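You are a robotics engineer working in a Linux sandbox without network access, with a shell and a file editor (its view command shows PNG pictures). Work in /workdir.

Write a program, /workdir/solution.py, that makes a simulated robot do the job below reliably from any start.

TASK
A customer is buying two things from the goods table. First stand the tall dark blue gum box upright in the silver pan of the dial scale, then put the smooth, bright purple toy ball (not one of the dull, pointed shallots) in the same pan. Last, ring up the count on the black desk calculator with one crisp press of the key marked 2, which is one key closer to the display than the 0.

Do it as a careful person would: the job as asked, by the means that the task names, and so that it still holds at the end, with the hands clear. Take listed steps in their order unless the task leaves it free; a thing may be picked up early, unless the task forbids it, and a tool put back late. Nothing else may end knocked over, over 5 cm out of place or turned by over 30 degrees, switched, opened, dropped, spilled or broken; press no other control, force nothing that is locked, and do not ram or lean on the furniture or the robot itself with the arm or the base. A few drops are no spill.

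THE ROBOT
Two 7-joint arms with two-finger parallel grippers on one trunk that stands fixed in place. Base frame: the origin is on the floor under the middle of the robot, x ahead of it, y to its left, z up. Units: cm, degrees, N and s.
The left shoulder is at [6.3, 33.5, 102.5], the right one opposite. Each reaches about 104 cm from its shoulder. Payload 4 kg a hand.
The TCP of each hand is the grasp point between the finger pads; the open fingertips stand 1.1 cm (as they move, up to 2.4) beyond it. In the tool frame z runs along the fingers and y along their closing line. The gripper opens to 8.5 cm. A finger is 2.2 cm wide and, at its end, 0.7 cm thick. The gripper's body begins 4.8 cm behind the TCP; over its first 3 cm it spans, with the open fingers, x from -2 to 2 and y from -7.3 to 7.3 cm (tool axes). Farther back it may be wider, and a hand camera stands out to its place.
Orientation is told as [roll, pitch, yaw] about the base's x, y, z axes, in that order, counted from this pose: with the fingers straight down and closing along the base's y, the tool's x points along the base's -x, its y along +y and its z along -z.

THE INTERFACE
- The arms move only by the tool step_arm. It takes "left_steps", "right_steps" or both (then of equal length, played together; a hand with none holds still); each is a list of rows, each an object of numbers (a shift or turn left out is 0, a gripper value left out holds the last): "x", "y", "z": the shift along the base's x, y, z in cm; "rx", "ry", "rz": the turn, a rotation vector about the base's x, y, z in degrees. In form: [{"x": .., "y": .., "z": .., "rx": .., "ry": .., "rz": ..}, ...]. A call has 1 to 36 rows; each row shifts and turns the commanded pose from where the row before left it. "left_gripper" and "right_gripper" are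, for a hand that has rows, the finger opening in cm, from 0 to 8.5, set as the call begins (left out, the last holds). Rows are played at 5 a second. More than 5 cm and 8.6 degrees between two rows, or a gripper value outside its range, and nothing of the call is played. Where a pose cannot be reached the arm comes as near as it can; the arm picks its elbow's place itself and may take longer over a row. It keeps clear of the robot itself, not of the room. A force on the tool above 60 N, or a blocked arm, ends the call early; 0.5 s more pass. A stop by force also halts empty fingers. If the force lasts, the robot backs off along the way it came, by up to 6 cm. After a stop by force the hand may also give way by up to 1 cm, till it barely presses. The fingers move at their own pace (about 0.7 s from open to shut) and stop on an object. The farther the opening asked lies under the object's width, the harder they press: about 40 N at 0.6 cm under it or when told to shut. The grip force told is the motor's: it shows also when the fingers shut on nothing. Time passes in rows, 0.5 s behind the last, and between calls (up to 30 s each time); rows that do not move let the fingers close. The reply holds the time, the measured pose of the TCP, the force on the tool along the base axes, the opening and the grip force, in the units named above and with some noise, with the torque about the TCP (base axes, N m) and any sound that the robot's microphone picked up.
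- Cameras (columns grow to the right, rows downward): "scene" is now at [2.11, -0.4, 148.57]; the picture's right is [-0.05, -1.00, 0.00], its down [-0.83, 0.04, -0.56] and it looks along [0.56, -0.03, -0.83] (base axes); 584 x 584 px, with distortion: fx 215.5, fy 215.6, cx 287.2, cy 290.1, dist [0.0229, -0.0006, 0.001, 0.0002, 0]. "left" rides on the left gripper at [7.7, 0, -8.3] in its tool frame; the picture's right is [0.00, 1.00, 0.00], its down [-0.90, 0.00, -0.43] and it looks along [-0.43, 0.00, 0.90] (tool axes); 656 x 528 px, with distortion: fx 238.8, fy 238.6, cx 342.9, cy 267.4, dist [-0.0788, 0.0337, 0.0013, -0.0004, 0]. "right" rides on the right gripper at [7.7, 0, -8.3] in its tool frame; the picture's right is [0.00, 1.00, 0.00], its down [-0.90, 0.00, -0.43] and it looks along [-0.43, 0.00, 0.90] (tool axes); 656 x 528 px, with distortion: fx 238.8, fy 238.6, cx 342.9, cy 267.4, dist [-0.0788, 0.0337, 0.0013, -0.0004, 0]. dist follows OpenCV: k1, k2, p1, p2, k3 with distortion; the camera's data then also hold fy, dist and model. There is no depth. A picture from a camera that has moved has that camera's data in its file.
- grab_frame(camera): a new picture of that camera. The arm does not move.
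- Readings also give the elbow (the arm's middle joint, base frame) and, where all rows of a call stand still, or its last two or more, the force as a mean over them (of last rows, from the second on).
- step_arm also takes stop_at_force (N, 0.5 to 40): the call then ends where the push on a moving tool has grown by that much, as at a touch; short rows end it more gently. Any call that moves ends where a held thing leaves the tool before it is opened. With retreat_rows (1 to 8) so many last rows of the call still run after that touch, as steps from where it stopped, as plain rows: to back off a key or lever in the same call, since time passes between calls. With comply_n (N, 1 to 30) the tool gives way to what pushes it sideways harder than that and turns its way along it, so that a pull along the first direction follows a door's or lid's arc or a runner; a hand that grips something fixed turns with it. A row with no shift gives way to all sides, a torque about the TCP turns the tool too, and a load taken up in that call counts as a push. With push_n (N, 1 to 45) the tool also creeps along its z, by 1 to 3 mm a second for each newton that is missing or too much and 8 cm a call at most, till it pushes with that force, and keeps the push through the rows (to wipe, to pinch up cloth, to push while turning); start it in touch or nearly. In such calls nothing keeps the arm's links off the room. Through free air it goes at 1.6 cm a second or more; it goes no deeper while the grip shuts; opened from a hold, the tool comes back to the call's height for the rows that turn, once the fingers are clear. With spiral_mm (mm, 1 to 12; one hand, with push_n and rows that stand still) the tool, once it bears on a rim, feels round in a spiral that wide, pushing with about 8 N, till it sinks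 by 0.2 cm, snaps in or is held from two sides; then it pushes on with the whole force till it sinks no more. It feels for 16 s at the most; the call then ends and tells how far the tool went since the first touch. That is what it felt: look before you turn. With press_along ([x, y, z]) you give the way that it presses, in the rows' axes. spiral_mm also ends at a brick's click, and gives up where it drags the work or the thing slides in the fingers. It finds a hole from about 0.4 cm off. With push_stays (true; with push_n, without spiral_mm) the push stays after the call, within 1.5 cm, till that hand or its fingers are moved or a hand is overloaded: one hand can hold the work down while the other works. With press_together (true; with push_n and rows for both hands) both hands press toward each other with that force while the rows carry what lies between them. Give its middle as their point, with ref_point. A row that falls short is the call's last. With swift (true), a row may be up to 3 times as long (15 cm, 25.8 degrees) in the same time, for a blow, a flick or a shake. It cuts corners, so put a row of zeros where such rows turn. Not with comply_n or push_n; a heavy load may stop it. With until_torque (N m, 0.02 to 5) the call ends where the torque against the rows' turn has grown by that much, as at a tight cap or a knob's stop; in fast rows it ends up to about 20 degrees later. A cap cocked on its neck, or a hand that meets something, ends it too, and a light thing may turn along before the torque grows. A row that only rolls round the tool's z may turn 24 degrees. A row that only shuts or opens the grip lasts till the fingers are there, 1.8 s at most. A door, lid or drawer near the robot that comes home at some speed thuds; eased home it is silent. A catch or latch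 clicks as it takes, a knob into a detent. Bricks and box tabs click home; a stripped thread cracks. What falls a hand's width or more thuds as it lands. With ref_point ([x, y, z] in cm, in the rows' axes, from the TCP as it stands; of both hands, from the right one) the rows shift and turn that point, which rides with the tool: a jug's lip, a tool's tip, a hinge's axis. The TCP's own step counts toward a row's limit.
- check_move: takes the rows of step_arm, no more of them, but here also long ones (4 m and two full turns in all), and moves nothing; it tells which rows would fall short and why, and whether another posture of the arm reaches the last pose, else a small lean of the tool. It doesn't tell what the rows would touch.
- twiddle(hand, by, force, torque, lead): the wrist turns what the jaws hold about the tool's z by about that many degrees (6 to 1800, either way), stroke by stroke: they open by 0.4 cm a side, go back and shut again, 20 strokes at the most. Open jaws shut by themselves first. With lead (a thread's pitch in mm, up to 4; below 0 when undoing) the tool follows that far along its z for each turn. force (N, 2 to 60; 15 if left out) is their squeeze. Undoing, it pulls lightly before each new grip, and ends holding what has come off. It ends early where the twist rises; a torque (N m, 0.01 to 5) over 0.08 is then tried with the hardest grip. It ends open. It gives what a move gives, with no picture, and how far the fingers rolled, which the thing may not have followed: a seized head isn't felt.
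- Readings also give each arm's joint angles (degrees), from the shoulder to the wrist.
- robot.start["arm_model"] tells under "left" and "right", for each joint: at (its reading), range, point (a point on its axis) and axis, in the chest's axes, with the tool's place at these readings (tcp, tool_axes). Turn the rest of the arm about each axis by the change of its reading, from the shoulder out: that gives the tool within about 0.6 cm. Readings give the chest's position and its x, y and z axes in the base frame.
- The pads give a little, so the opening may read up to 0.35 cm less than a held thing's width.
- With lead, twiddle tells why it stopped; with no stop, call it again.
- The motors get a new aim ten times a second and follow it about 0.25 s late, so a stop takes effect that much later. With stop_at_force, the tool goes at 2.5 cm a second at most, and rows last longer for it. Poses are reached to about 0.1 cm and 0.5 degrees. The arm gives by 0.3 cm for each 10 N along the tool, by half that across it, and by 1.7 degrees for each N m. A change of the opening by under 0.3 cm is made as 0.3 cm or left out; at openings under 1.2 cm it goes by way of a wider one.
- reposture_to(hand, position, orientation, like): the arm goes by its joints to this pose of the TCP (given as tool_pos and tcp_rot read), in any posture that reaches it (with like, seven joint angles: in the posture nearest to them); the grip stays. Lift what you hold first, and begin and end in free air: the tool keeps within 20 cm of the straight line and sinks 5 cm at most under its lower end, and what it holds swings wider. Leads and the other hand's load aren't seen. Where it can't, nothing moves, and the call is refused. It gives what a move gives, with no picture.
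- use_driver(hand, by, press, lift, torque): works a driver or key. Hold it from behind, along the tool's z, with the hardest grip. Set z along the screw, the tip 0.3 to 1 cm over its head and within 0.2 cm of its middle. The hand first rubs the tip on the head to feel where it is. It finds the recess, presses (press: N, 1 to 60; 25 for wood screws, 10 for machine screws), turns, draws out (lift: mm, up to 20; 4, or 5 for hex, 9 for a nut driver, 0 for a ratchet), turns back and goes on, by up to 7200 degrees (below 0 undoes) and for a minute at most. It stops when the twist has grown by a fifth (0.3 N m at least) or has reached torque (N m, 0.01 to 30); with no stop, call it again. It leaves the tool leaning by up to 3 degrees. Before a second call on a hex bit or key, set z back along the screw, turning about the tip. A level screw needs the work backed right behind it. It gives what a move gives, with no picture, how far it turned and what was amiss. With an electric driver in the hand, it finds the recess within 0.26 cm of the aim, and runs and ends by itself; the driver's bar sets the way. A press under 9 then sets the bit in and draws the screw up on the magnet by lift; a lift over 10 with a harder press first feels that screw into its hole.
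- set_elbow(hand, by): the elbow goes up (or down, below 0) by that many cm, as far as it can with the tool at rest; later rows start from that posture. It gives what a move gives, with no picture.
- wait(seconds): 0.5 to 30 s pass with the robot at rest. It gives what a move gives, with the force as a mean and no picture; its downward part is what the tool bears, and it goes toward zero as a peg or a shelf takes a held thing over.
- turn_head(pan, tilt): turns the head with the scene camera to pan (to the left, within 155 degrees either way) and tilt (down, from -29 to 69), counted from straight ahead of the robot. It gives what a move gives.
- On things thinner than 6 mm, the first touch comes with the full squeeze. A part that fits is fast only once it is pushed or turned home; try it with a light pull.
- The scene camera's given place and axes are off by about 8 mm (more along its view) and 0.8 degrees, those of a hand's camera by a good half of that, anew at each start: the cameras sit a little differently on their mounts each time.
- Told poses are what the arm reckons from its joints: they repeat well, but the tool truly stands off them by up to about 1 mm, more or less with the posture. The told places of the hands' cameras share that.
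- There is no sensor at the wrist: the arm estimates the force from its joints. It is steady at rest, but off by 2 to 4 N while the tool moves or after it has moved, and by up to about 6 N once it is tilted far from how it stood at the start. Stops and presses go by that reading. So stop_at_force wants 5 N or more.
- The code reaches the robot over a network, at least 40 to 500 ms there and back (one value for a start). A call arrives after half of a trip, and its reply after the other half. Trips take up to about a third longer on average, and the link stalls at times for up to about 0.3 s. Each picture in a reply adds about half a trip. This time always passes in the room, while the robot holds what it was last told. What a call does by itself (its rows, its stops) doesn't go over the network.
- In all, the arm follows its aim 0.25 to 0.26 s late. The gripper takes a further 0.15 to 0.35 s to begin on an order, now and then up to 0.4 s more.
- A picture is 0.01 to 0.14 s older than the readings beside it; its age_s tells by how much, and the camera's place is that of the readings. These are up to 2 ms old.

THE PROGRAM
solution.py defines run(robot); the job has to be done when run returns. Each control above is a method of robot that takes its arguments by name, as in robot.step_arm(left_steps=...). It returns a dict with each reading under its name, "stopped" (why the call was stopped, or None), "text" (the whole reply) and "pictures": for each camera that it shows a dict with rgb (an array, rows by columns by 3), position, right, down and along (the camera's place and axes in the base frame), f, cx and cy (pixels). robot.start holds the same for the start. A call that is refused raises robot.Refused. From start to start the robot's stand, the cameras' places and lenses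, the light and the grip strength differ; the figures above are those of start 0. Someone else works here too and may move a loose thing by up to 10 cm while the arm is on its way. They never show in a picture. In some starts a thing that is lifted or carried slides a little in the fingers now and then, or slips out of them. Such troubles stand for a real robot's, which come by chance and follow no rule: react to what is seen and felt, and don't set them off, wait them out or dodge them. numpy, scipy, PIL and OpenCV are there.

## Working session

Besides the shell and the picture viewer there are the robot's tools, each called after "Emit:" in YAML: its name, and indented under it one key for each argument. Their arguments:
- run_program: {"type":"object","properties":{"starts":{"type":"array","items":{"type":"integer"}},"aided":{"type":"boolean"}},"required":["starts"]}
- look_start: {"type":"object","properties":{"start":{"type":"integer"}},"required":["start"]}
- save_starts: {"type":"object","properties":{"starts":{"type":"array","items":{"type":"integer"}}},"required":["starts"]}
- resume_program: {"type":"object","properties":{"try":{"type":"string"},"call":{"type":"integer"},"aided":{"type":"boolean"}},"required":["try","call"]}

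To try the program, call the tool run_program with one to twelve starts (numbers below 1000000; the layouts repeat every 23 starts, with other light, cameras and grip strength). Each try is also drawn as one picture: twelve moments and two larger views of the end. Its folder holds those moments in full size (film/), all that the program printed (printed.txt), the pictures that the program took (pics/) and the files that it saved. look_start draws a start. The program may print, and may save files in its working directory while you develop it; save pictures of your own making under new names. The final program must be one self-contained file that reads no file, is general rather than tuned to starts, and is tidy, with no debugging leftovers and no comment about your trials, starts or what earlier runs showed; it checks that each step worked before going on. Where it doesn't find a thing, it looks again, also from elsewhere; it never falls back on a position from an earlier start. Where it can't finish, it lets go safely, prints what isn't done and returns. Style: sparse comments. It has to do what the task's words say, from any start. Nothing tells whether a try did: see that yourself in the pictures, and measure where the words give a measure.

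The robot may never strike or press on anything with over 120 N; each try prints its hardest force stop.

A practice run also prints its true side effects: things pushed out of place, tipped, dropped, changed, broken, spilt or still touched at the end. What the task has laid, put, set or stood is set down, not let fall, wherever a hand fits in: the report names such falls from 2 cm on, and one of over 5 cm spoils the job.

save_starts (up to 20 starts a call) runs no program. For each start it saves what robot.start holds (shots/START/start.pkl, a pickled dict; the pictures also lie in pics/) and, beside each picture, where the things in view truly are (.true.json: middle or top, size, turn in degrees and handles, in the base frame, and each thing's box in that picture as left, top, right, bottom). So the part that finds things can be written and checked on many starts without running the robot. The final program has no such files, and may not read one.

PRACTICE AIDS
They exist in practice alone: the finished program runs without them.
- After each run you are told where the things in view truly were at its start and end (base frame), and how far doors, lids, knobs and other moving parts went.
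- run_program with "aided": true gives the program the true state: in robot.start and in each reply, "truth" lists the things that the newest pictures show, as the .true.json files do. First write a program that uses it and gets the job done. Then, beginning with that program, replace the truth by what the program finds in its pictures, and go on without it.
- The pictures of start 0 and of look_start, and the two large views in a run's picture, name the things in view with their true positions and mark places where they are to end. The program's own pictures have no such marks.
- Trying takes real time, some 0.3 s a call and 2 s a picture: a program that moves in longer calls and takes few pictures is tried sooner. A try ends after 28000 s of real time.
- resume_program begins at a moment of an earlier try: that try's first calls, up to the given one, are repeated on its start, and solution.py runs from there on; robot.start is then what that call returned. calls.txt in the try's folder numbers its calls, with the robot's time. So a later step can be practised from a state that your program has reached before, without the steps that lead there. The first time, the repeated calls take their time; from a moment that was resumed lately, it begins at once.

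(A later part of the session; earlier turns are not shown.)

View /workdir/v/a.png

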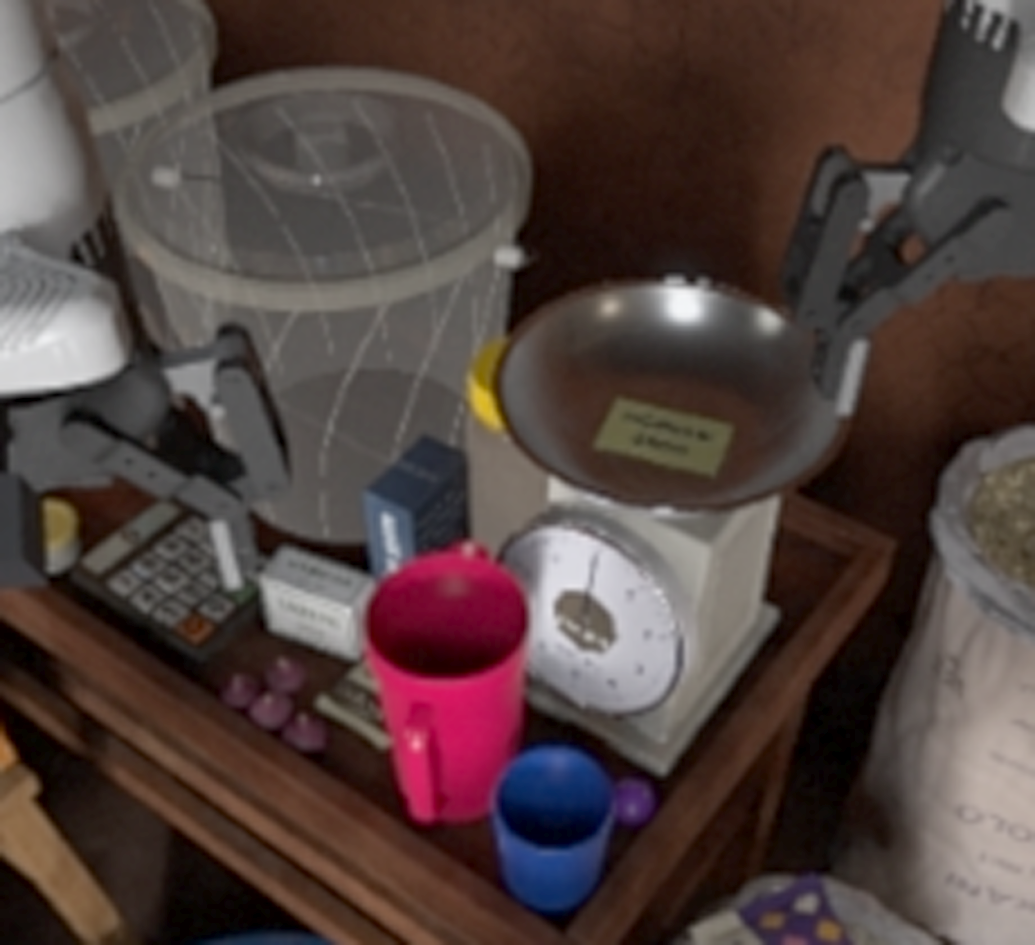

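View /workdir/v/b.png

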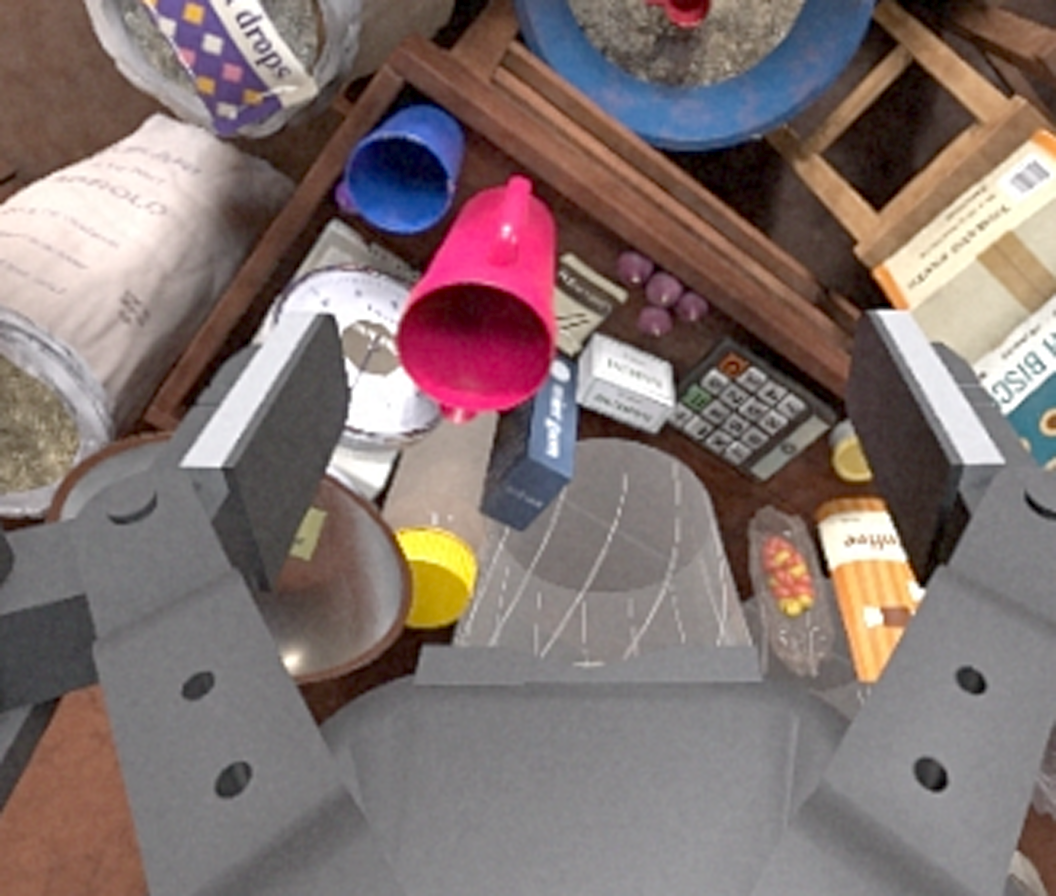

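View /workdir/v/c.png

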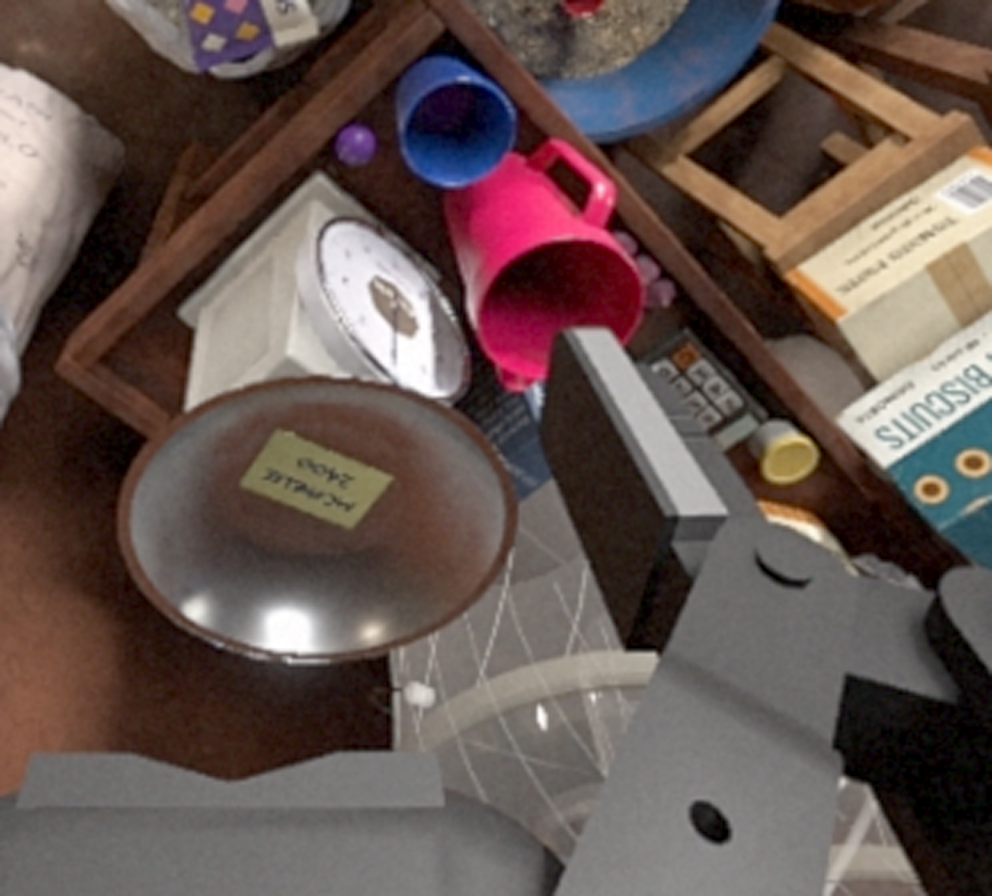

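```bash
cd /workdir; cat > lib.py <<'E'
import numpy as np, cv2, pickle, json
from scipy.spatial.transform import Rotation as Rot
from scipy.optimize import least_squares
R0=np.diag([-1.,1.,-1.])
def rot_of(rpy): return Rot.from_euler('xyz',rpy,degrees=True).as_matrix()@R0
def rpy_of(R): return Rot.from_matrix(R@R0).as_euler('xyz',degrees=True)
def unit(v): v=np.asarray(v,float); return v/np.linalg.norm(v)
def frame(z,xhint):
    z=unit(z); x=unit(np.asarray(xhint,float)-z*np.dot(xhint,z)); return np.c_[x,np.cross(z,x),z]
def lean(az,tilt,roll=0):
    # fingers point down and toward azimuth az; roll 0: camera below/behind
    return (Rot.from_euler('z',az,degrees=True)*Rot.from_euler('y',-tilt,degrees=True)).as_matrix()@R0@Rot.from_euler('z',roll,degrees=True).as_matrix()
class Arm:
    def __init__(s,start,hand):
        m=start['arm_model'][hand]; C=np.array(start['chest axes']).T; c=np.array(start['chest position'])
        s.at=np.array(m['at']); s.rng=np.array(m['range']); s.P=np.array(m['point'])@C.T+c; s.A=np.array(m['axis'])@C.T
        s.A/=np.linalg.norm(s.A,axis=1)[:,None]
        s.tcp=C@np.array(m['tcp'])+c; s.R=C@np.array(m['tool_axes']).T
    def fk(s,q):
        R=np.eye(3); t=np.zeros(3); P=[];A=[]
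        for i in range(7):
            P.append(R@s.P[i]+t); A.append(R@s.A[i])
            Ri=cv2.Rodrigues(s.A[i]*np.radians(q[i]-s.at[i]))[0]
            t=R@(s.P[i]-Ri@s.P[i])+t; R=R@Ri
        return R@s.tcp+t,R@s.R,np.array(P),np.array(A)
    def ik(s,p,R,q,n=60):
        q=np.array(q,float)
        for _ in range(n):
            pp,RR,P,A=s.fk(q)
            e=np.r_[p-pp,30*cv2.Rodrigues(R@RR.T)[0].ravel()]
            if np.linalg.norm(e)<0.02: break
            J=np.r_[np.cross(A,pp-P).T,30*A.T]
            e*=min(1,10/np.linalg.norm(e))
            q+=np.degrees(J.T@np.linalg.solve(J@J.T+1.0*np.eye(6),e)); q=np.clip(q,s.rng[:,0],s.rng[:,1])
        pp,RR,P,A=s.fk(q)
        return q,np.linalg.norm(np.r_[p-pp,30*cv2.Rodrigues(R@RR.T)[0].ravel()])
E
cat > explore_base.py <<'E'
import numpy as np, cv2, pickle
from scipy.spatial.transform import Rotation as Rot
R0=np.diag([-1.,1.,-1.])
def rot_of(rpy): return Rot.from_euler('xyz',rpy,degrees=True).as_matrix()@R0
def lean(az,tilt,roll=0):
    return (Rot.from_euler('z',az,degrees=True)*Rot.from_euler('y',-tilt,degrees=True)).as_matrix()@R0@Rot.from_euler('z',roll,degrees=True).as_matrix()
class B:
    def __init__(s,robot): s.r=robot; s.last=robot.start; s.log=[]
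    def pose(s,h): return np.array(s.last[h+'_tool_pos']),rot_of(s.last[h+'_tcp_rot'])
    def move(s,h,p,R,step=4.0,grip=None,**kw):
        p0,Ra=s.pose(h); d=np.array(p,float)-p0; w=Rot.from_matrix(R@Ra.T).as_rotvec(degrees=True)
        n=max(1,int(np.ceil(max(np.linalg.norm(d)/step,np.linalg.norm(w)/8))))
        row=dict(zip(['x','y','z','rx','ry','rz'],map(float,np.r_[d,w]/n)))
        a={h+'_steps':[row]*n}
        if grip is not None: a[h+'_gripper']=grip
        s.last=s.r.step_arm(**a,**kw)
        p1,R1=s.pose(h)
        print(h,'move',np.round(p,1),'err',np.round(p1-p,2),np.round(np.degrees(Rot.from_matrix(R@R1.T).magnitude()),1),s.last['stopped'],s.last[h+'_joint angles'],s.last[h+'_ft_force'],s.last['clock'],list(s.last.get('pictures',{})))
    def shot(s,c):
        r=s.r.grab_frame(camera=c); s.last={**s.last,**r}
        s.log.append((c,{k:v for k,v in r.items()}))
    def save(s): pickle.dump(s.log,open('log.pkl','wb'))
E
cat explore_base.py > solution.py; cat >> solution.py <<'E'
def run(robot):
    b=B(robot)
    print(robot.start.get('truth'))
    b.move('left',[40,42,115],lean(0,0)); print(b.last['text'])
    b.move('right',[40,-45,115],lean(0,0))
    b.shot('scene'); print(b.last['text'])
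    for p,R in [([50,-35,108],lean(20,0)),([52,-20,104],lean(0,0)),([55,-8,104],lean(0,0)),([64,-5,104],lean(10,-0)),([68,-20,108],lean(10,5)),([66,-35,105],lean(20,0)),([45,-28,88],lean(30,0)),([42,-15,88],lean(10,10)),([40,-45,115],lean(0,0))]:
        b.move('right',p,R); b.shot('right')
    for p,R in [([55,20,105],lean(-20,0)),([65,8,102],lean(-20,0)),([72,20,95],lean(-20,5)),([74,20,80],lean(-20,15)),([66,10,85],lean(-20,20)),([64,30,90],lean(-30,20)),([40,42,115],lean(0,0))]:
        b.move('left',p,R); b.shot('left')
    b.save()
E
```

```text
(no output)
```

Emit:
run_program:
  starts: [1]
  aided: true

```text
start 1: the program ran to its end; ended at 42 s after 35 calls; force stops 0; side effects: none; picture: runs/004_start1/film.png
truly, at the start (base frame, cm): mint gum box middle [79.9, -3.7, 69.7], turned -131.0 degrees; scale pan middle [71.1, -21.8, 89.7], turned -133.0 degrees; toy ball middle [55.4, -17.7, 63.2], turned -135.0 degrees; calculator two key middle [82.3, 17.1, 63.4], slid to -0.0 (shut 0.0, open 0.2); price card middle [71.1, -21.8, 87.4], its own corners [[70.8, -16.5, 87.3], [66.5, -24.4, 87.3], [71.4, -27.1, 87.3], [75.7, -19.2, 87.3]], 100% lying open
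truly, at the end (base frame, cm): mint gum box middle [79.9, -3.7, 69.7], turned -131.0 degrees; scale pan middle [71.1, -21.8, 89.7], turned -133.0 degrees; toy ball middle [55.4, -17.7, 63.2], turned -135.0 degrees; calculator two key middle [82.3, 17.1, 63.4], slid to -0.0 (shut 0.0, open 0.2)
truly, parts that move: calculator two key slides from 0 (shut) to 2 (open) mm: -0 at the start, -0 to -0 on the way, -0 at the end; scale needle turns from -60 (shut) to 420 (open) degrees: -0.1 at the start, -0.1 to -0.1 on the way, -0.1 at the end; salt heap slides from -77 (shut) to 6 (open) mm: -0.1 at the start, -0.1 to -0.1 on the way, -0.1 at the end; scale platform slides from -2 (shut) to 16 (open) mm: -0 at the start, -0 to -0 on the way, -0 at the end; calculator clear key slides from 0 (shut) to 2 (open) mm: -0 at the start, -0 to -0 on the way, -0 at the end; calculator one key slides from 0 (shut) to 2 (open) mm: -0 at the start, -0 to -0 on the way, -0 at the end; calculator zero key slides from 0 (shut) to 2 (open) mm: -0 at the start, -0 to -0 on the way, -0 at the end; calculator four key slides from 0 (shut) to 2 (open) mm: -0 at the start, -0 to -0 on the way, -0 at the end
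_grip_force: 0.1
right_joint angles: [-38.7, 15.5, -74.4, 73.8, 15.3, 101.5, 148.1]
right_elbow: [13.71, -40.5, 143.2]
left joints allow a turn about the tool's z of: [30.0, -360.0]
chest position: [-0.01, 0.0, 102.48]
chest axes: [[1.0, 0.0001, 0.0], [-0.0001, 1.0, 0.0], [0.0, 0.0, 1.0]]
head pan, tilt: [-8.4, 48.5]
right move [ 40 -45 115] err [0.04 0.08 0.04] 0.1 None [-74.7, 26.8, -90.1, 79.0, 27.3, 99.9, 169.7] [-0.8, 0.5, -0.6] 7.9 []
taken
right move [ 50 -35 108] err [-0.08 -0.16 -0.02] 0.2 None [-44.6, 37.2, -80.1, 77.6, 36.8, 93.9, 169.8] [-1.4, -0.3, 0.0] 10.3 []
right move [ 52 -20 104] err [ 0.04  0.05 -0.06] 0.4 None [-19.0, 38.3, -66.8, 75.8, 34.7, 87.6, 135.5] [-1.8, -1.0, -0.7] 11.9 []
right move [ 55  -8 104] err [-0.06 -0.03 -0.04] 0.4 None [2.2, 45.9, -61.8, 58.5, 39.2, 94.5, 129.1] [0.0, -0.5, -0.7] 13.5 []
right move [ 64  -5 104] err [-0.01 -0.05  0.06] 0.4 None [17.1, 58.3, -55.9, 22.6, 47.6, 107.3, 153.4] [-1.7, 0.0, -0.3] 15.3 []
right move [ 68 -20 108] err [ 0.    0.15 -0.01] 0.1 None [-0.6, 52.7, -59.5, 30.6, 47.8, 103.7, 163.5] [-0.9, -0.1, -0.3] 17.8 []
right move [ 66 -35 105] err [ 0.03 -0.07 -0.05] 0.0 None [-20.4, 62.7, -96.3, 40.5, 75.7, 114.4, 175.3] [-0.4, 1.2, 0.6] 20.0 []
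right move [ 45 -28  88] err [0.09 0.05 0.04] 0.2 None [-38.2, 68.7, -97.8, 109.0, 67.2, 89.9, 137.8] [0.3, 0.0, 0.1] 23.1 []
right move [ 42 -15  88] err [-0.01 -0.01  0.02] 0.5 None [-20.1, 59.3, -91.7, 117.1, 71.9, 77.6, 93.3] [-0.4, -0.6, -1.7] 24.7 []
right move [ 40 -45 115] err [-0.06 -0.16  0.  ] 0.6 None [-69.7, 41.5, -108.7, 78.8, 41.4, 110.6, 152.8] [-0.9, 0.5, -0.7] 27.7 []
left move [ 55  20 105] err [ 0.09 -0.04  0.01] 0.2 None [-18.4, 49.4, -82.9, 67.5, 49.7, 99.3, 150.2] [1.5, 0.1, 1.1] 30.3 []
left move [ 65   8 102] err [ 0.    0.03 -0.07] 0.2 None [10.5, 60.8, -70.1, 29.2, 58.6, 106.3, 161.0] [0.2, -0.3, 1.4] 32.1 []
left move [72 20 95] err [-0.01  0.    0.01] 0.2 None [-6.0, 64.6, -71.3, 40.8, 61.0, 92.9, 167.3] [1.0, 0.0, 0.0] 33.8 []
left move [74 20 80] err [-0.03 -0.04  0.06] 0.2 None [-15.3, 73.3, -69.4, 65.0, 72.7, 65.9, 153.4] [0.2, -0.1, 1.5] 35.4 []
left move [66 10 85] err [0.06 0.05 0.  ] 0.2 None [-10.9, 63.7, -69.5, 83.0, 76.1, 61.2, 130.6] [1.0, -0.9, 0.5] 37.1 []
left move [64 30 90] err [ 0.01 -0.01 -0.03] 0.5 None [-40.9, 62.2, -81.5, 90.4, 67.5, 62.8, 163.1] [-0.6, -0.8, 0.5] 39.2 []
left move [ 40  42 115] err [-0.05 -0.09 -0.07] 0.2 None [-70.1, 34.0, -102.0, 80.7, 34.3, 104.4, 155.5] [0.1, 0.3, 0.4] 42.1 []
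```

```bash
cd /workdir; ls runs/004_start1 runs/004_start1/*/; head -c 3000 runs/004_start1/printed.txt; cat runs/004_start1/calls.txt | head; python3 -c "
import pickle
l=pickle.load(open('runs/004_start1/log.pkl','rb'))
print([ (k,type(v)) for k,v in l[1][1].items()])"
```

```text
runs/004_start1:
calls.txt
film
film.png
log.pkl
pics
printed.txt
solution.py

runs/004_start1/film/:
00_0s.png
01_5s.png
02_5s.png
03_8s.png
04_13s.png
05_20s.png
06_20s.png
07_28s.png
08_34s.png
09_39s.png
10_39s.png
11_42s.png

runs/004_start1/pics/:
000_left.json
000_left.png
000_right.json
000_right.png
000_scene.json
000_scene.png
004_scene.json
004_scene.png
006_right.json
006_right.png
008_right.json
008_right.png
011_right.json
011_right.png
013_right.json
013_right.png
015_right.json
015_right.png
018_right.json
018_right.png
020_right.json
020_right.png
022_right.json
022_right.png
025_right.json
025_right.png
027_left.json
027_left.png
029_left.json
029_left.png
032_left.json
032_left.png
034_left.json
034_left.png
036_left.json
036_left.png
039_left.json
039_left.png
041_left.json
041_left.png
[{'name': 'mint gum box', 'centre': [79.9, -3.7, 69.7], 'size': [4.8, 8.5, 16.5], 'yaw': -131.0, 'tilt': 0, 'foot_top_z': [61.5, 78.0]}, {'name': 'scale pan', 'centre': [71.1, -21.8, 89.7], 'size': [25.4, 25.4, 5.5], 'yaw': -133.0, 'tilt': 0, 'foot_top_z': [86.9, 92.4]}, {'name': 'toy ball', 'centre': [55.4, -17.7, 63.2], 'size': [3.4, 3.4, 3.4], 'yaw': -135.0, 'tilt': 0, 'foot_top_z': [61.5, 64.9]}, {'name': 'calculator two key', 'centre': [82.3, 17.1, 63.4], 'handles': [[82.3, 17.1, 63.7]], 'moves': 'slides', 'axis': [0.0, 0.0, -1.0], 'now': -0.0, 'shut_open': [0.0, 0.2]}, {'name': 'price card', 'centre': [71.1, -21.8, 87.4], 'corners': [[71.4, -27.1, 87.3], [75.7, -19.2, 87.3], [70.8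, -16.5, 87.3], [66.5, -24.4, 87.3]], 'top_z': 87.4, 'own_corners': [[70.8, -16.5, 87.3], [66.5, -24.4, 87.3], [71.4, -27.1, 87.3], [75.7, -19.2, 87.3]], 'lies_open': 1.0}]
left move [ 40  42 115] err [0.01 0.01 0.05] 0.1 None [-68.6, 37.0, -105.4, 80.4, 37.2, 106.9, 152.0] [1.1, -0.3, 1.9] 5.3 []
clock: 5.3
left_tool_pos: [40.01, 42.01, 115.05]
left_tcp_rot: [-0.1, 0.0, 0.1]
left_ft_force: [1.1, -0.3, 1.9]
left_wrist_torque: [-0.09, 0.02, 0.01]
left_grip_width: 8.53
left_grip_force: 0.1
left_joint angles: [-68.6, 37.0, -105.4, 80.4, 37.2, 106.9, 152.0]
left_elbow: [13.8, 56.58, 136.5]
right_tool_pos: [39.44, -23.58, 118.71]
right_tcp_rot: [0.0, 0.0, 0.1]
right_ft_force: [-1.3, 0.5, -0.2]
right_wrist_torque: [-0.08, -0.2, -0.01]
right_grip_width: 8.53
right_grip_force: 0.1
right_joint angles: [-38.7, 15.5, -74.4, 73.8, 15.3, 101.5, 148.1]
right_elbow: [13.71, -40.5, 143.2]
left joints allow a turn about the tool's z of: [30.0, -360.0]
chest position: [-0.01, 0.0, 102.48]
chest axes: [[1.0, 0.0001, 0.0], [-0.0001, 1.0, 0.0], [0.0, 0.0, 1.0]]
head pan, tilt: [-8.4, 48.5]
right move [ 40 -45 115] err [0.04 0.08 0.04] 0.1 None [-74.7, 26.8, -90.1, 79.0, 27.3, 99.9, 169.7] [-0.8, 0.5, -0.6] 7.9 []
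taken
right move [ 50 -35 108] err [-0.08 -0.16 -0.02] 0.2 None [-44.6, 37.2, -80.1, 77.6, 36.8, 93.9, 169.8] [-1.4, -0.3, 0.0] 10.3 []
right move [ 52 -20 104] err [ 0.04  0.05 -0.06] 0.4 None [-19.0, 38.3, -66.8, 75.8, 34.7, 87.6, 135.5] [-1.8, -1.0, -0.7] 11.9 []
right move [ 55  -8 104] err [-0.06 -0.03 -0.04] 0.4 None [2.2, 45.9, -61.8, 58.5, 39.2, 94.5, 129.1] [0.0, -0.5, -0.7] 13.5 []
right move [ 64  -5 104] err [-0.01 -0.05  0.06] 0.4 None [17.1, 58.3, -55.9, 22.6, 47.6, 107.3, 153.4] [-1.7, 0.0, -0.3] 15.3 []
right move [ 68 -20 108] err [ 0.    0.15 -0.01] 0.1 None [-0.6, 52.7, -59.5, 30.6, 47.8, 103.7, 163.5] [-0.9, -0.1, -0.3] 17.8 []
right move [ 66 -35 105] err [ 0.03 -0.07 -0.05] 0.0 None [-20.4, 62.7, -96.3, 40.5, 75.7, 114.4, 175.3] [-0.4, 1.2, 0.6] 20.0 []
right move [ 45 -28  88] err [0.09 0.05 0.04] 0.2 None [-38.2, 68.7, -97.8, 109.0, 67.2, 89.9, 137.8] [0.3, 0.0, 0.1] 23.1 []
right move [ 42 -15  88] err [-0.01 -0.01  0.02] 0.5 None [-20.1, 59.3, -91.7, 117.1, 71.9, 77.6, 93.3] [-0.4, -0.6, -1.7] 24.7 []
right move [ 40 -45 115] err [-0.06 -0.16  0.  ] 01 5.3 s step_arm
2 7.9 s step_arm
3 8.0 s grab_frame
4 10.3 s step_arm
5 10.4 s grab_frame
6 11.9 s step_arm
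7 12.0 s grab_frame
8 13.5 s step_arm
9 13.6 s grab_frame
10 15.3 s step_arm
[('stopped', <class 'NoneType'>), ('text', <class 'str'>), ('taken', <class 'str'>), ('truth', <class 'list'>), ('pictures', <class 'dict'>)]
```

View /workdir/runs/004_start1/film.png

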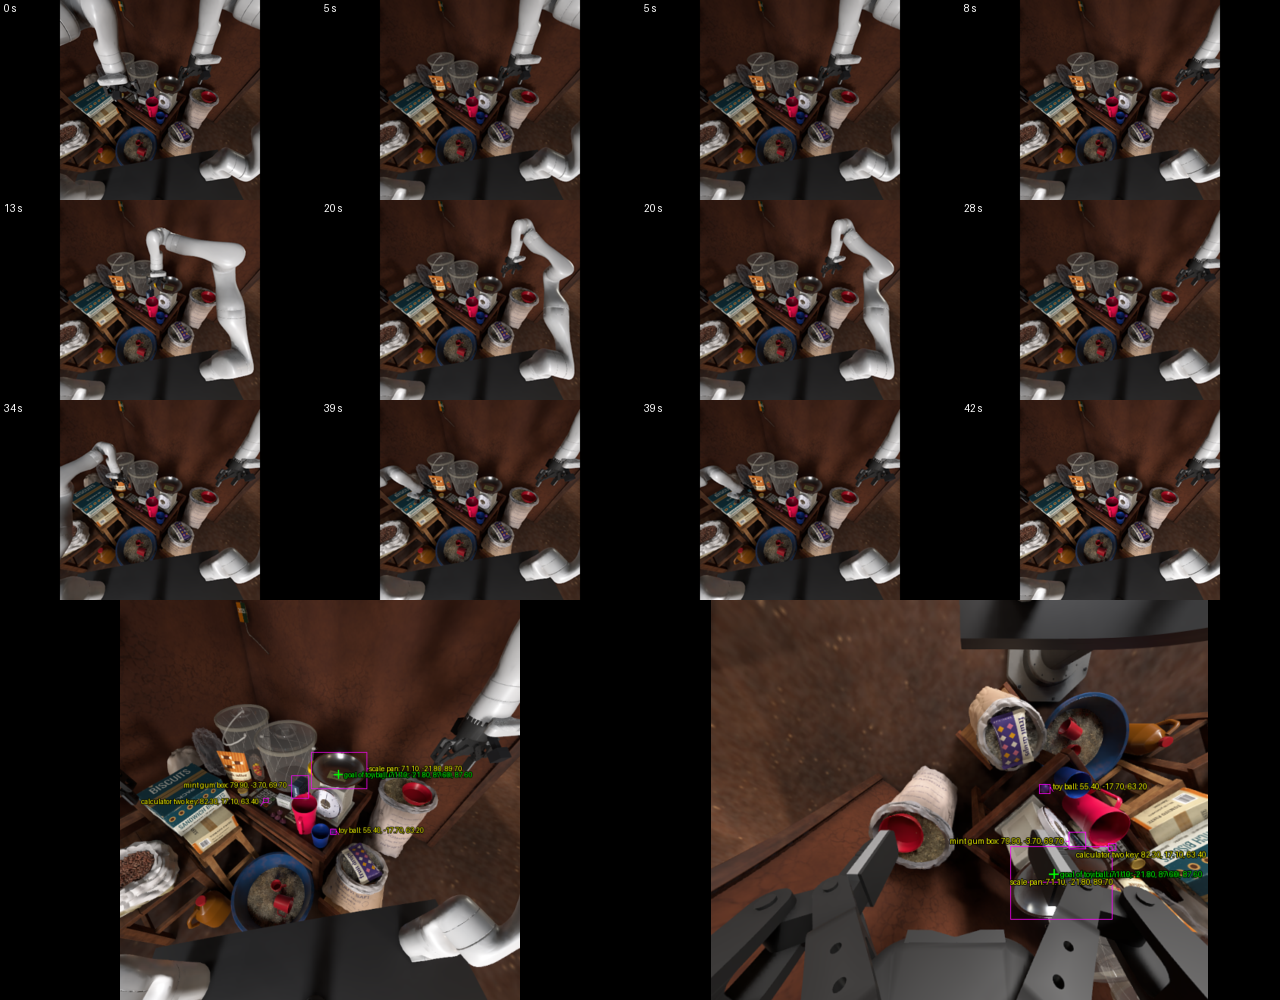

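```bash
cd /workdir; cat > mont.py <<'E'
import sys,cv2,numpy as np
def mont(ims,cols,out,s=1.0,g=0.75):
    ims=[cv2.imread(i) if isinstance(i,str) else i for i in ims]
    h=max(i.shape[0] for i in ims); w=max(i.shape[1] for i in ims)
    rows=(len(ims)+cols-1)//cols
    M=np.zeros((rows*h,cols*w,3),np.uint8)
    for k,i in enumerate(ims): M[k//cols*h:k//cols*h+i.shape[0],k%cols*w:k%cols*w+i.shape[1]]=i
    if s!=1: M=cv2.resize(M,None,fx=s,fy=s,interpolation=cv2.INTER_AREA if s<1 else cv2.INTER_CUBIC)
    cv2.imwrite(out,(255*(M/255.)**g).astype('uint8'))
if __name__=='__main__': mont(sys.argv[4:],int(sys.argv[2]),sys.argv[1],float(sys.argv[3]))
E
P=runs/004_start1/pics; python3 mont.py v/a.png 2 1 $P/011_right.png $P/013_right.png $P/020_right.png $P/022_right.png; python3 mont.py v/b.png 2 1 $P/029_left.png $P/032_left.png $P/034_left.png $P/036_left.png
```

```text
(no output)
```

View /workdir/v/a.png

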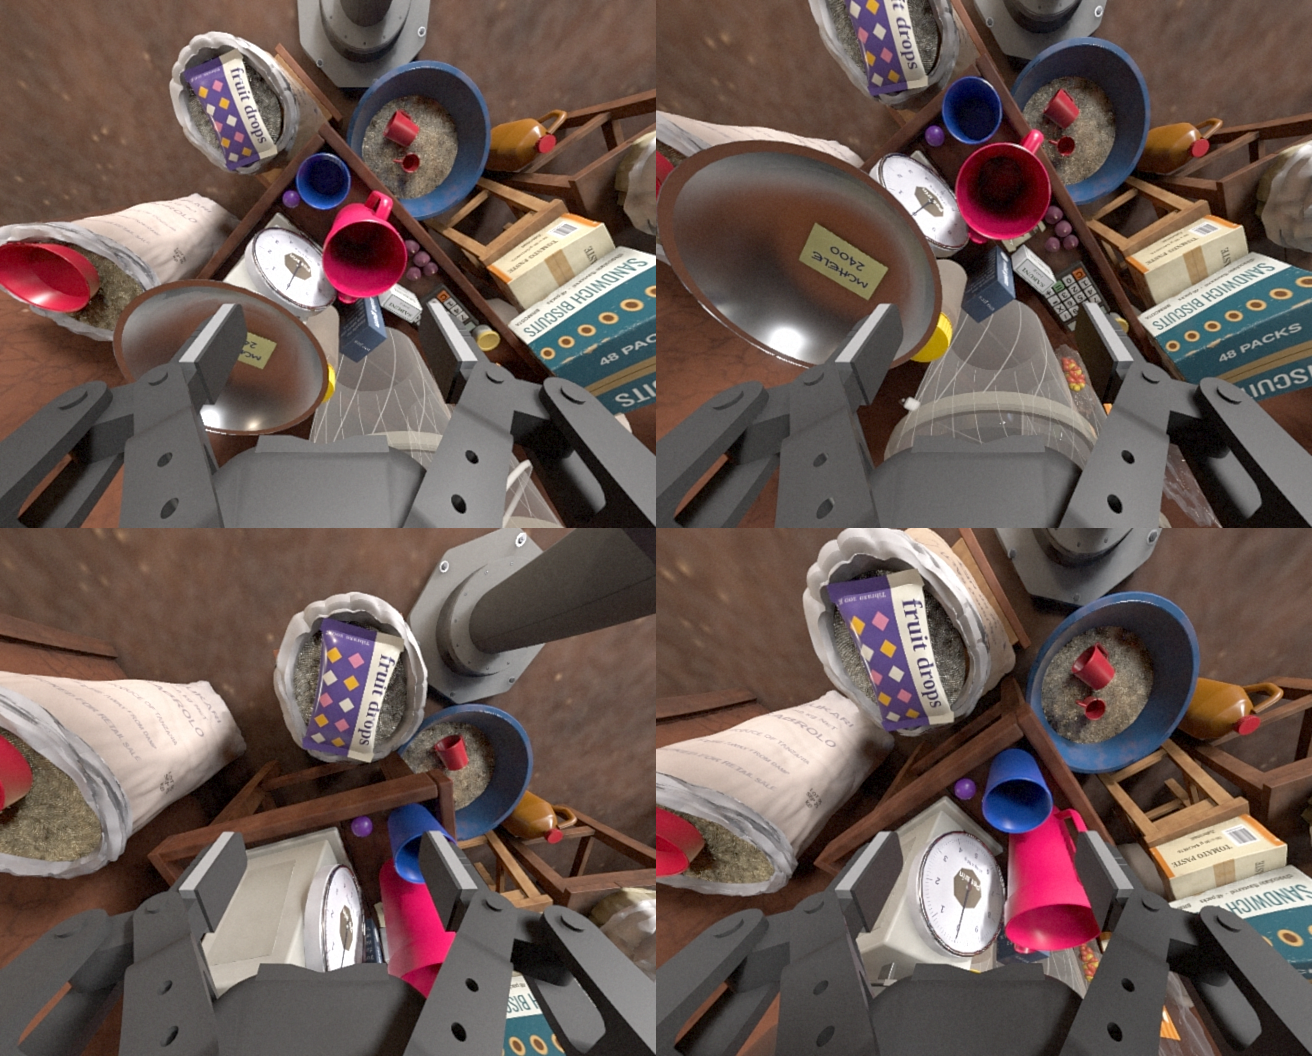

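View /workdir/v/b.png

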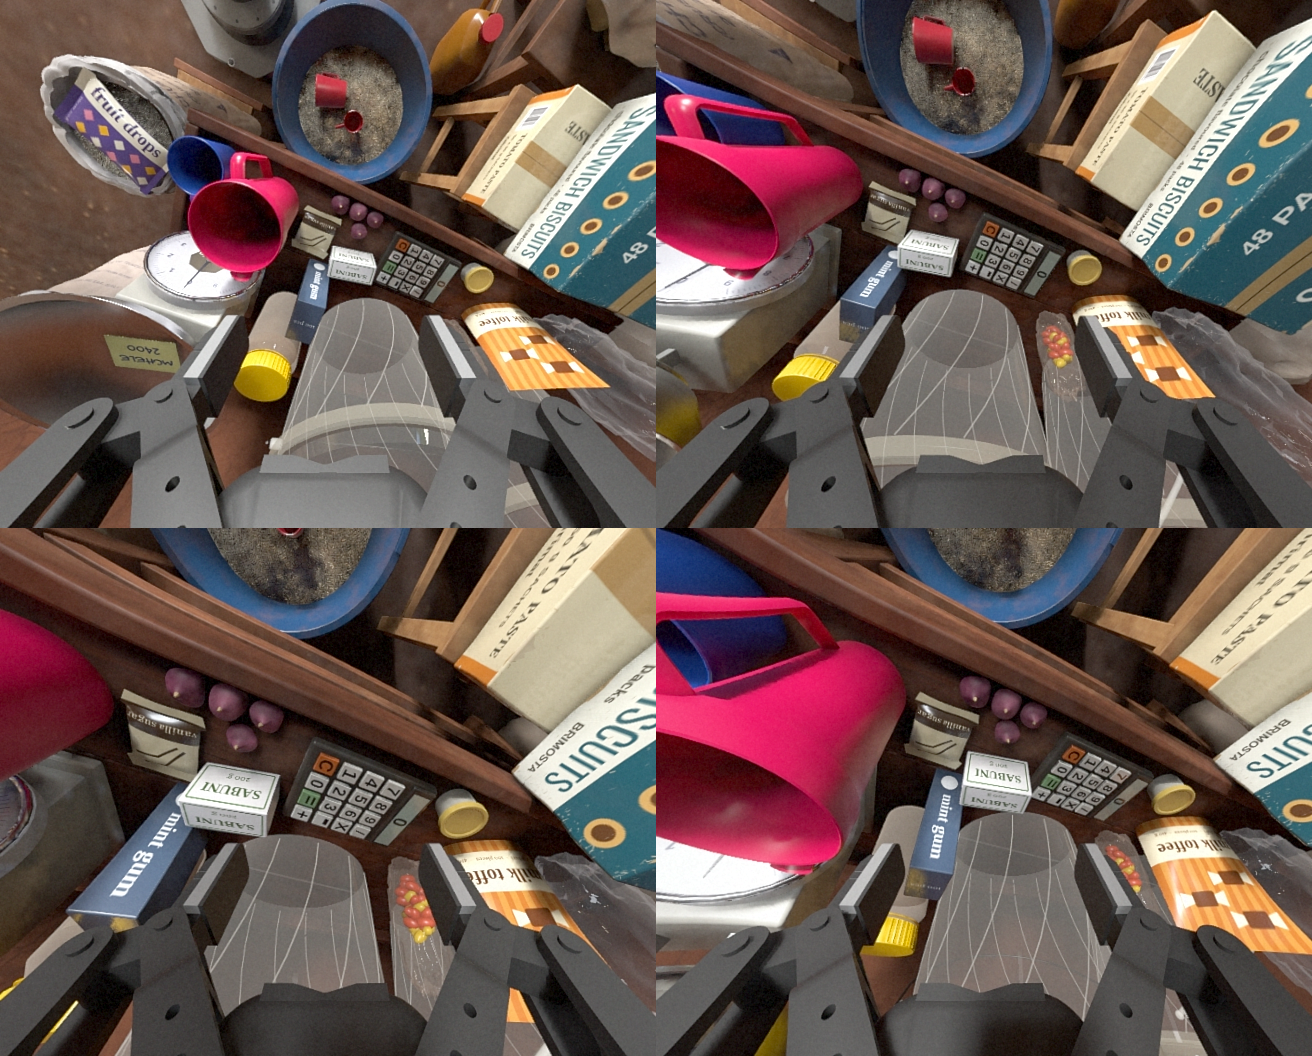

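```bash
cd /workdir; cat >> lib.py <<'E'
class View:
    def __init__(s,p,rgb=None):
        s.rgb=p['rgb'] if rgb is None else rgb
        s.pos=np.array(p['position'],float); M=np.c_[p['right'],p['down'],p['along']]
        u,_,vt=np.linalg.svd(M); s.R=u@vt
        s.K=np.array([[p['f'],0,p['cx']],[0,p.get('fy',p['f']),p['cy']],[0,0,1.]]); s.D=np.array(p.get('dist',np.zeros(5)),float)
        s.pos0,s.R0=s.pos.copy(),s.R.copy()
    def fix(s,e):
        s.pos=s.pos0+s.R0@e[:3]; s.R=s.R0@Rot.from_rotvec(e[3:],degrees=True).as_matrix()
    def proj(s,P):
        c=(np.asarray(P,float)-s.pos)@s.R; x=c[...,0]/c[...,2]; y=c[...,1]/c[...,2]
        k1,k2,p1,p2,k3=s.D; r=x*x+y*y; g=1+r*(k1+r*(k2+r*k3))
        o=np.stack([s.K[0,0]*(x*g+2*p1*x*y+p2*(r+2*x*x))+s.K[0,2],s.K[1,1]*(y*g+p1*(r+2*y*y)+2*p2*x*y)+s.K[1,2]],-1)
        o[(c[...,2]<0.5)|(r>5)]=-1e4
        return o
    def norm(s,uv):
        return cv2.undistortPointsIter(np.asarray(uv,float).reshape(-1,1,2),s.K,s.D,None,None,(3,40,1e-6)).reshape(-1,2)
    def ray(s,uv):
        n=s.norm(uv); d=np.c_[n,np.ones(len(n))]@s.R.T; return d/np.linalg.norm(d,axis=1)[:,None]
    def hit(s,uv,z):
        d=s.ray(uv); return s.pos+d*((z-s.pos[2])/d[:,2])[:,None]
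def load_view(path):
    return View(json.load(open(path+'.json')),cv2.imread(path+'.png')[:,:,::-1].copy())
def tri(vs,uvs):
    A=np.zeros((3,3));b=np.zeros(3)
    for v,uv in zip(vs,uvs):
        d=v.ray(uv)[0]; M=np.eye(3)-np.outer(d,d); A+=M; b+=M@v.pos
    P=np.linalg.solve(A,b)
    return P,[float(np.round(np.linalg.norm(v.proj(P[None])[0]-uv),1)) for v,uv in zip(vs,uvs)]
def ortho(v,z,x0,x1,y0,y1,s=12,T=None):
    # picture up = +X, picture left = +Y
    X,Y=np.meshgrid(np.arange(x1,x0,-1/s),np.arange(y1,y0,-1/s),indexing='ij')
    P=np.stack([X,Y,np.full_like(X,z)],-1)
    if T is not None: P=P@T[0].T+T[1]
    uv=v.proj(P).astype(np.float32)
    return cv2.remap(v.rgb,uv[...,0],uv[...,1],cv2.INTER_CUBIC)
def handeye(vs):
    sift=cv2.SIFT_create(1500,contrastThreshold=0.02); F=[]
    for v in vs:
        m=np.zeros(v.rgb.shape[:2],np.uint8); m[:310]=255; m[:400,:150]=255; m[:400,500:]=255; m[:440,260:410]=255
        k,d=sift.detectAndCompute(cv2.cvtColor(v.rgb,cv2.COLOR_RGB2GRAY),m); F.append((v.norm([p.pt for p in k]),d))
    M=[]
    for i in range(len(vs)):
        for j in range(i):
            ms=cv2.BFMatcher().knnMatch(F[i][1],F[j][1],k=2)
            g=[(a.queryIdx,a.trainIdx) for a,b in ms if a.distance<0.7*b.distance]
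            if len(g)>8:
                g=np.array(g); M.append((i,j,np.c_[F[i][0][g[:,0]],np.ones(len(g))],np.c_[F[j][0][g[:,1]],np.ones(len(g))]))
    def res(e):
        for v in vs: v.fix(e)
        o=[]
        for i,j,a,b in M:
            a=a@vs[i].R.T; b=b@vs[j].R.T; t=unit(vs[i].pos-vs[j].pos)
            na=np.cross(t,a); nb=np.cross(t,b)
            o.append(239*np.sum(na*b,1)/np.sqrt(np.sum((na@vs[j].R)[:,:2]**2,1)+np.sum((nb@vs[i].R)[:,:2]**2,1)))
        return np.r_[np.concatenate(o),e[:3]/0.4*0.3,e[3:]/0.4*0.3]
    r=least_squares(res,np.zeros(6),loss='cauchy',f_scale=2.0)
    r=least_squares(res,r.x,loss='cauchy',f_scale=0.4)
    o=res(r.x); return r.x,len(o),np.median(abs(o))
E
cat > he.py <<'E'
from lib import *
import glob,sys
for c in ['right','left']:
    vs=[load_view(f[:-4]) for f in sorted(glob.glob(f'{sys.argv[1]}/pics/*_{c}.png'))]
    print(c,handeye(vs))
    print(c,handeye(vs[::2]),handeye(vs[1::2]))
E
time python3 he.py runs/004_start1
```

```text
right (array([0.40102593, 0.52648086, 0.67449814, 0.38459738, 0.27652569,
       0.32167403]), 4449, np.float64(0.2941659520113188))
right (array([0.59952952, 0.56407779, 0.61906269, 0.41827448, 0.22760713,
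       0.34433213]), 998, np.float64(0.2918753376603515)) (array([0.27147889, 0.3834754 , 0.85201331, 0.34018913, 0.31372306,
       0.33590189]), 839, np.float64(0.2984163077967763))
left (array([ 0.29355021, -0.30018832,  0.18209925, -0.18019877,  0.34980944,
       -0.03763322]), 1910, np.float64(0.3612404083735062))
left (array([ 0.28977424, -0.165219  ,  0.29892905, -0.10589055,  0.38907319,
        0.07069659]), 302, np.float64(0.8376823878898927)) (array([ 0.19871672, -0.42641067,  0.0707674 , -0.09366138,  0.2902665 ,
       -0.13188516]), 335, np.float64(0.3528537562779824))
real	0m11.890s
user	0m12.168s
sys	0m0.667s
```

```bash
cd /workdir; cat > m1.py <<'E'
from lib import *
from mont import mont
import glob
E={'right':np.array([0.40,0.526,0.674,0.385,0.277,0.322]),'left':np.array([0.294,-0.30,0.182,-0.18,0.35,-0.04])}
V={}
for f in sorted(glob.glob('runs/004_start1/pics/*_[lr]*.png')):
    n=f.split('/')[-1][:-4]; v=load_view(f[:-4]); v.fix(E[n[4:]]); V[int(n[:3]) if n[:3]!='000' else n]=v
TY=-43.0
T=(Rot.from_euler('z',TY,degrees=True).as_matrix(),np.array([71.1,-21.8,0]))
def toT(P): return (np.array(P)-T[1])@T[0]
def frT(P): return np.array(P)@T[0].T+T[1]
def grid(im,x0,x1,y0,y1,s,st=5):
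    im=np.ascontiguousarray(im[:,:,::-1]); o=im.copy()
    for x in range(int(np.ceil(x0/st)*st),int(x1)+1,st):
        cv2.line(o,(0,int((x1-x)*s)),(im.shape[1],int((x1-x)*s)),(0,255,255),1); cv2.putText(im,str(x),(2,int((x1-x)*s)-2),0,0.45,(0,255,255),1)
    for y in range(int(np.ceil(y0/st)*st),int(y1)+1,st):
        cv2.line(o,(int((y1-y)*s),0),(int((y1-y)*s),im.shape[0]),(0,255,255),1); cv2.putText(im,str(y),(int((y1-y)*s)+2,12),0,0.45,(0,255,255),1)
    return cv2.addWeighted(im,0.75,o,0.25,0)
def og(k,z,b,s,st=5): return grid(ortho(V[k],z,*b,s,T),*b,s,st)
if __name__=='__main__':
    print(toT([[79.9,-3.7,0],[55.4,-17.7,0],[82.3,17.1,0]]))
    b=(-35,10,-20,60)
    mont([og(11,61.5,b,14),og(29,61.5,b,14)],1,'v/a.png',g=0.6)
E
python3 m1.py
```

```text
[[ -5.90825774  19.23908757   0.        ]
 [-14.27844639  -7.70882408   0.        ]
 [-18.33857475  36.08804063   0.        ]]
```

View /workdir/v/a.png

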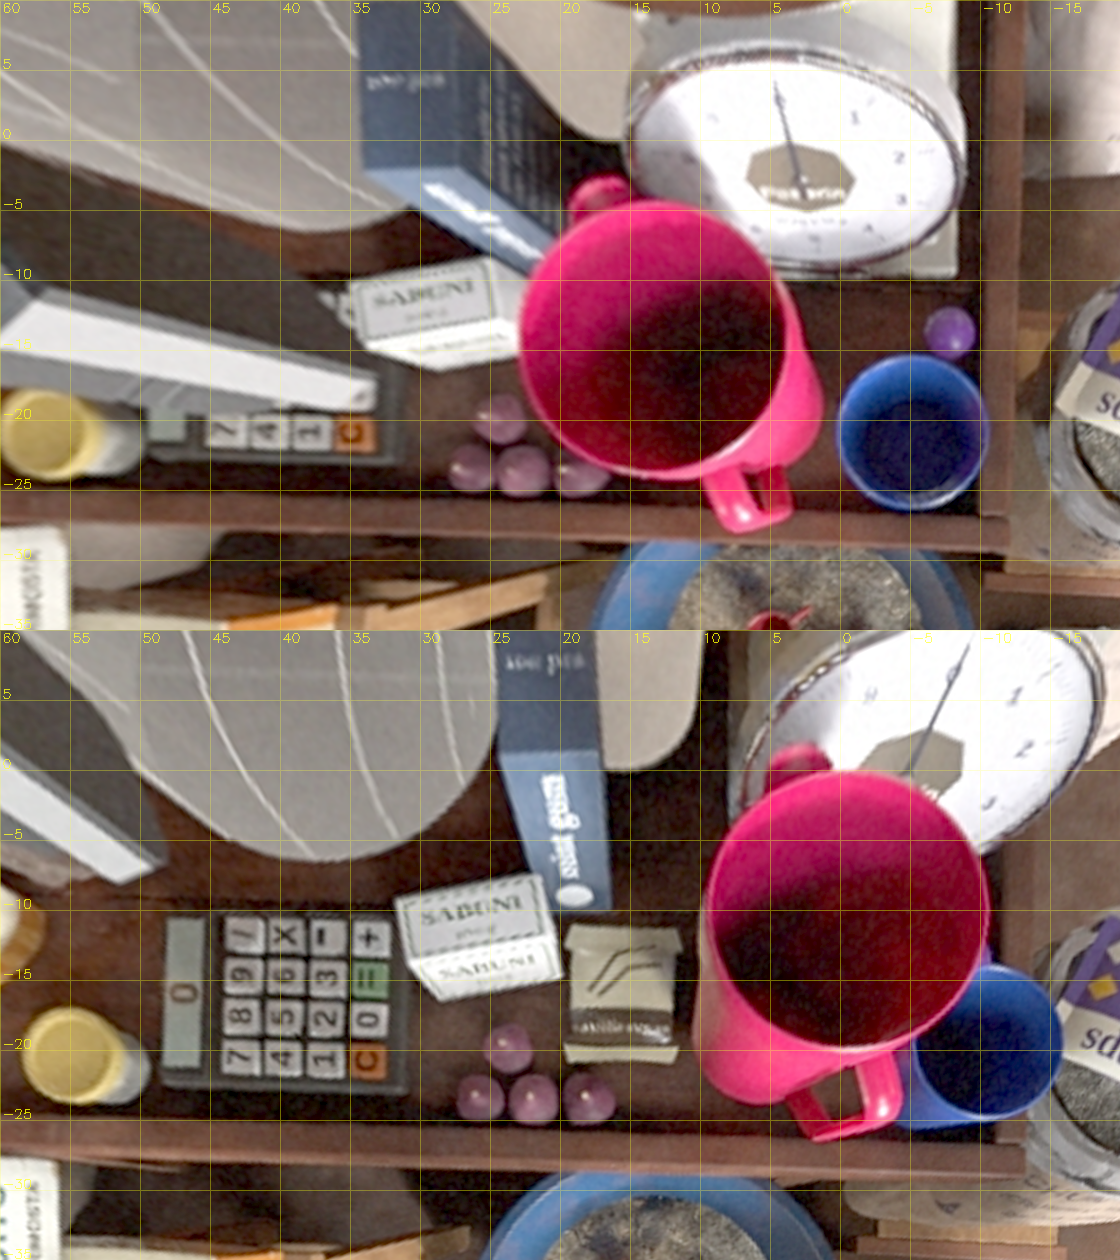

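```bash
cd /workdir; sed -i 's/TY=-43.0/TY=-45.0/' m1.py; cat > m2.py <<'E'
from m1 import *
print(toT([[79.9,-3.7,0],[55.4,-17.7,0],[82.3,17.1,0]]))
for k,v in V.items(): print(k,toT(v.pos).round(1))
b=(-32,-4,-17,11)
mont([og(k,65,b,20,2) for k in (8,13,20,22)],2,'v/a.png',g=0.55)
E
python3 m2.py
```

```text
[[ -6.57609307  19.02117241   0.        ]
 [-14.00071427  -8.20243866   0.        ]
 [-19.58685784  35.42604974   0.        ]]
000_left [-52.3  -7.8 123.7]
000_right [-26.3 -28.3 126.8]
6 [ -8.8 -30.6 116.1]
8 [-20.  -16.8 112.1]
11 [-26.3  -6.4 112.1]
13 [-21.1   1.3 112.1]
15 [ -8.2  -6.9 115.5]
18 [  2.5 -19.1 113.1]
20 [-16.2 -29.4  96.1]
22 [-30.4 -22.3  94.7]
25 [-10.6 -43.2 123.1]
27 [-48.1  15.2 112.9]
29 [-32.6  13.8 109.9]
32 [-36.7  26.8 102.2]
34 [-36.3  27.7  85.7]
36 [-35.3  14.8  89.8]
39 [-51.5  29.3  94.7]
41 [-72.8  17.7 122.9]
```

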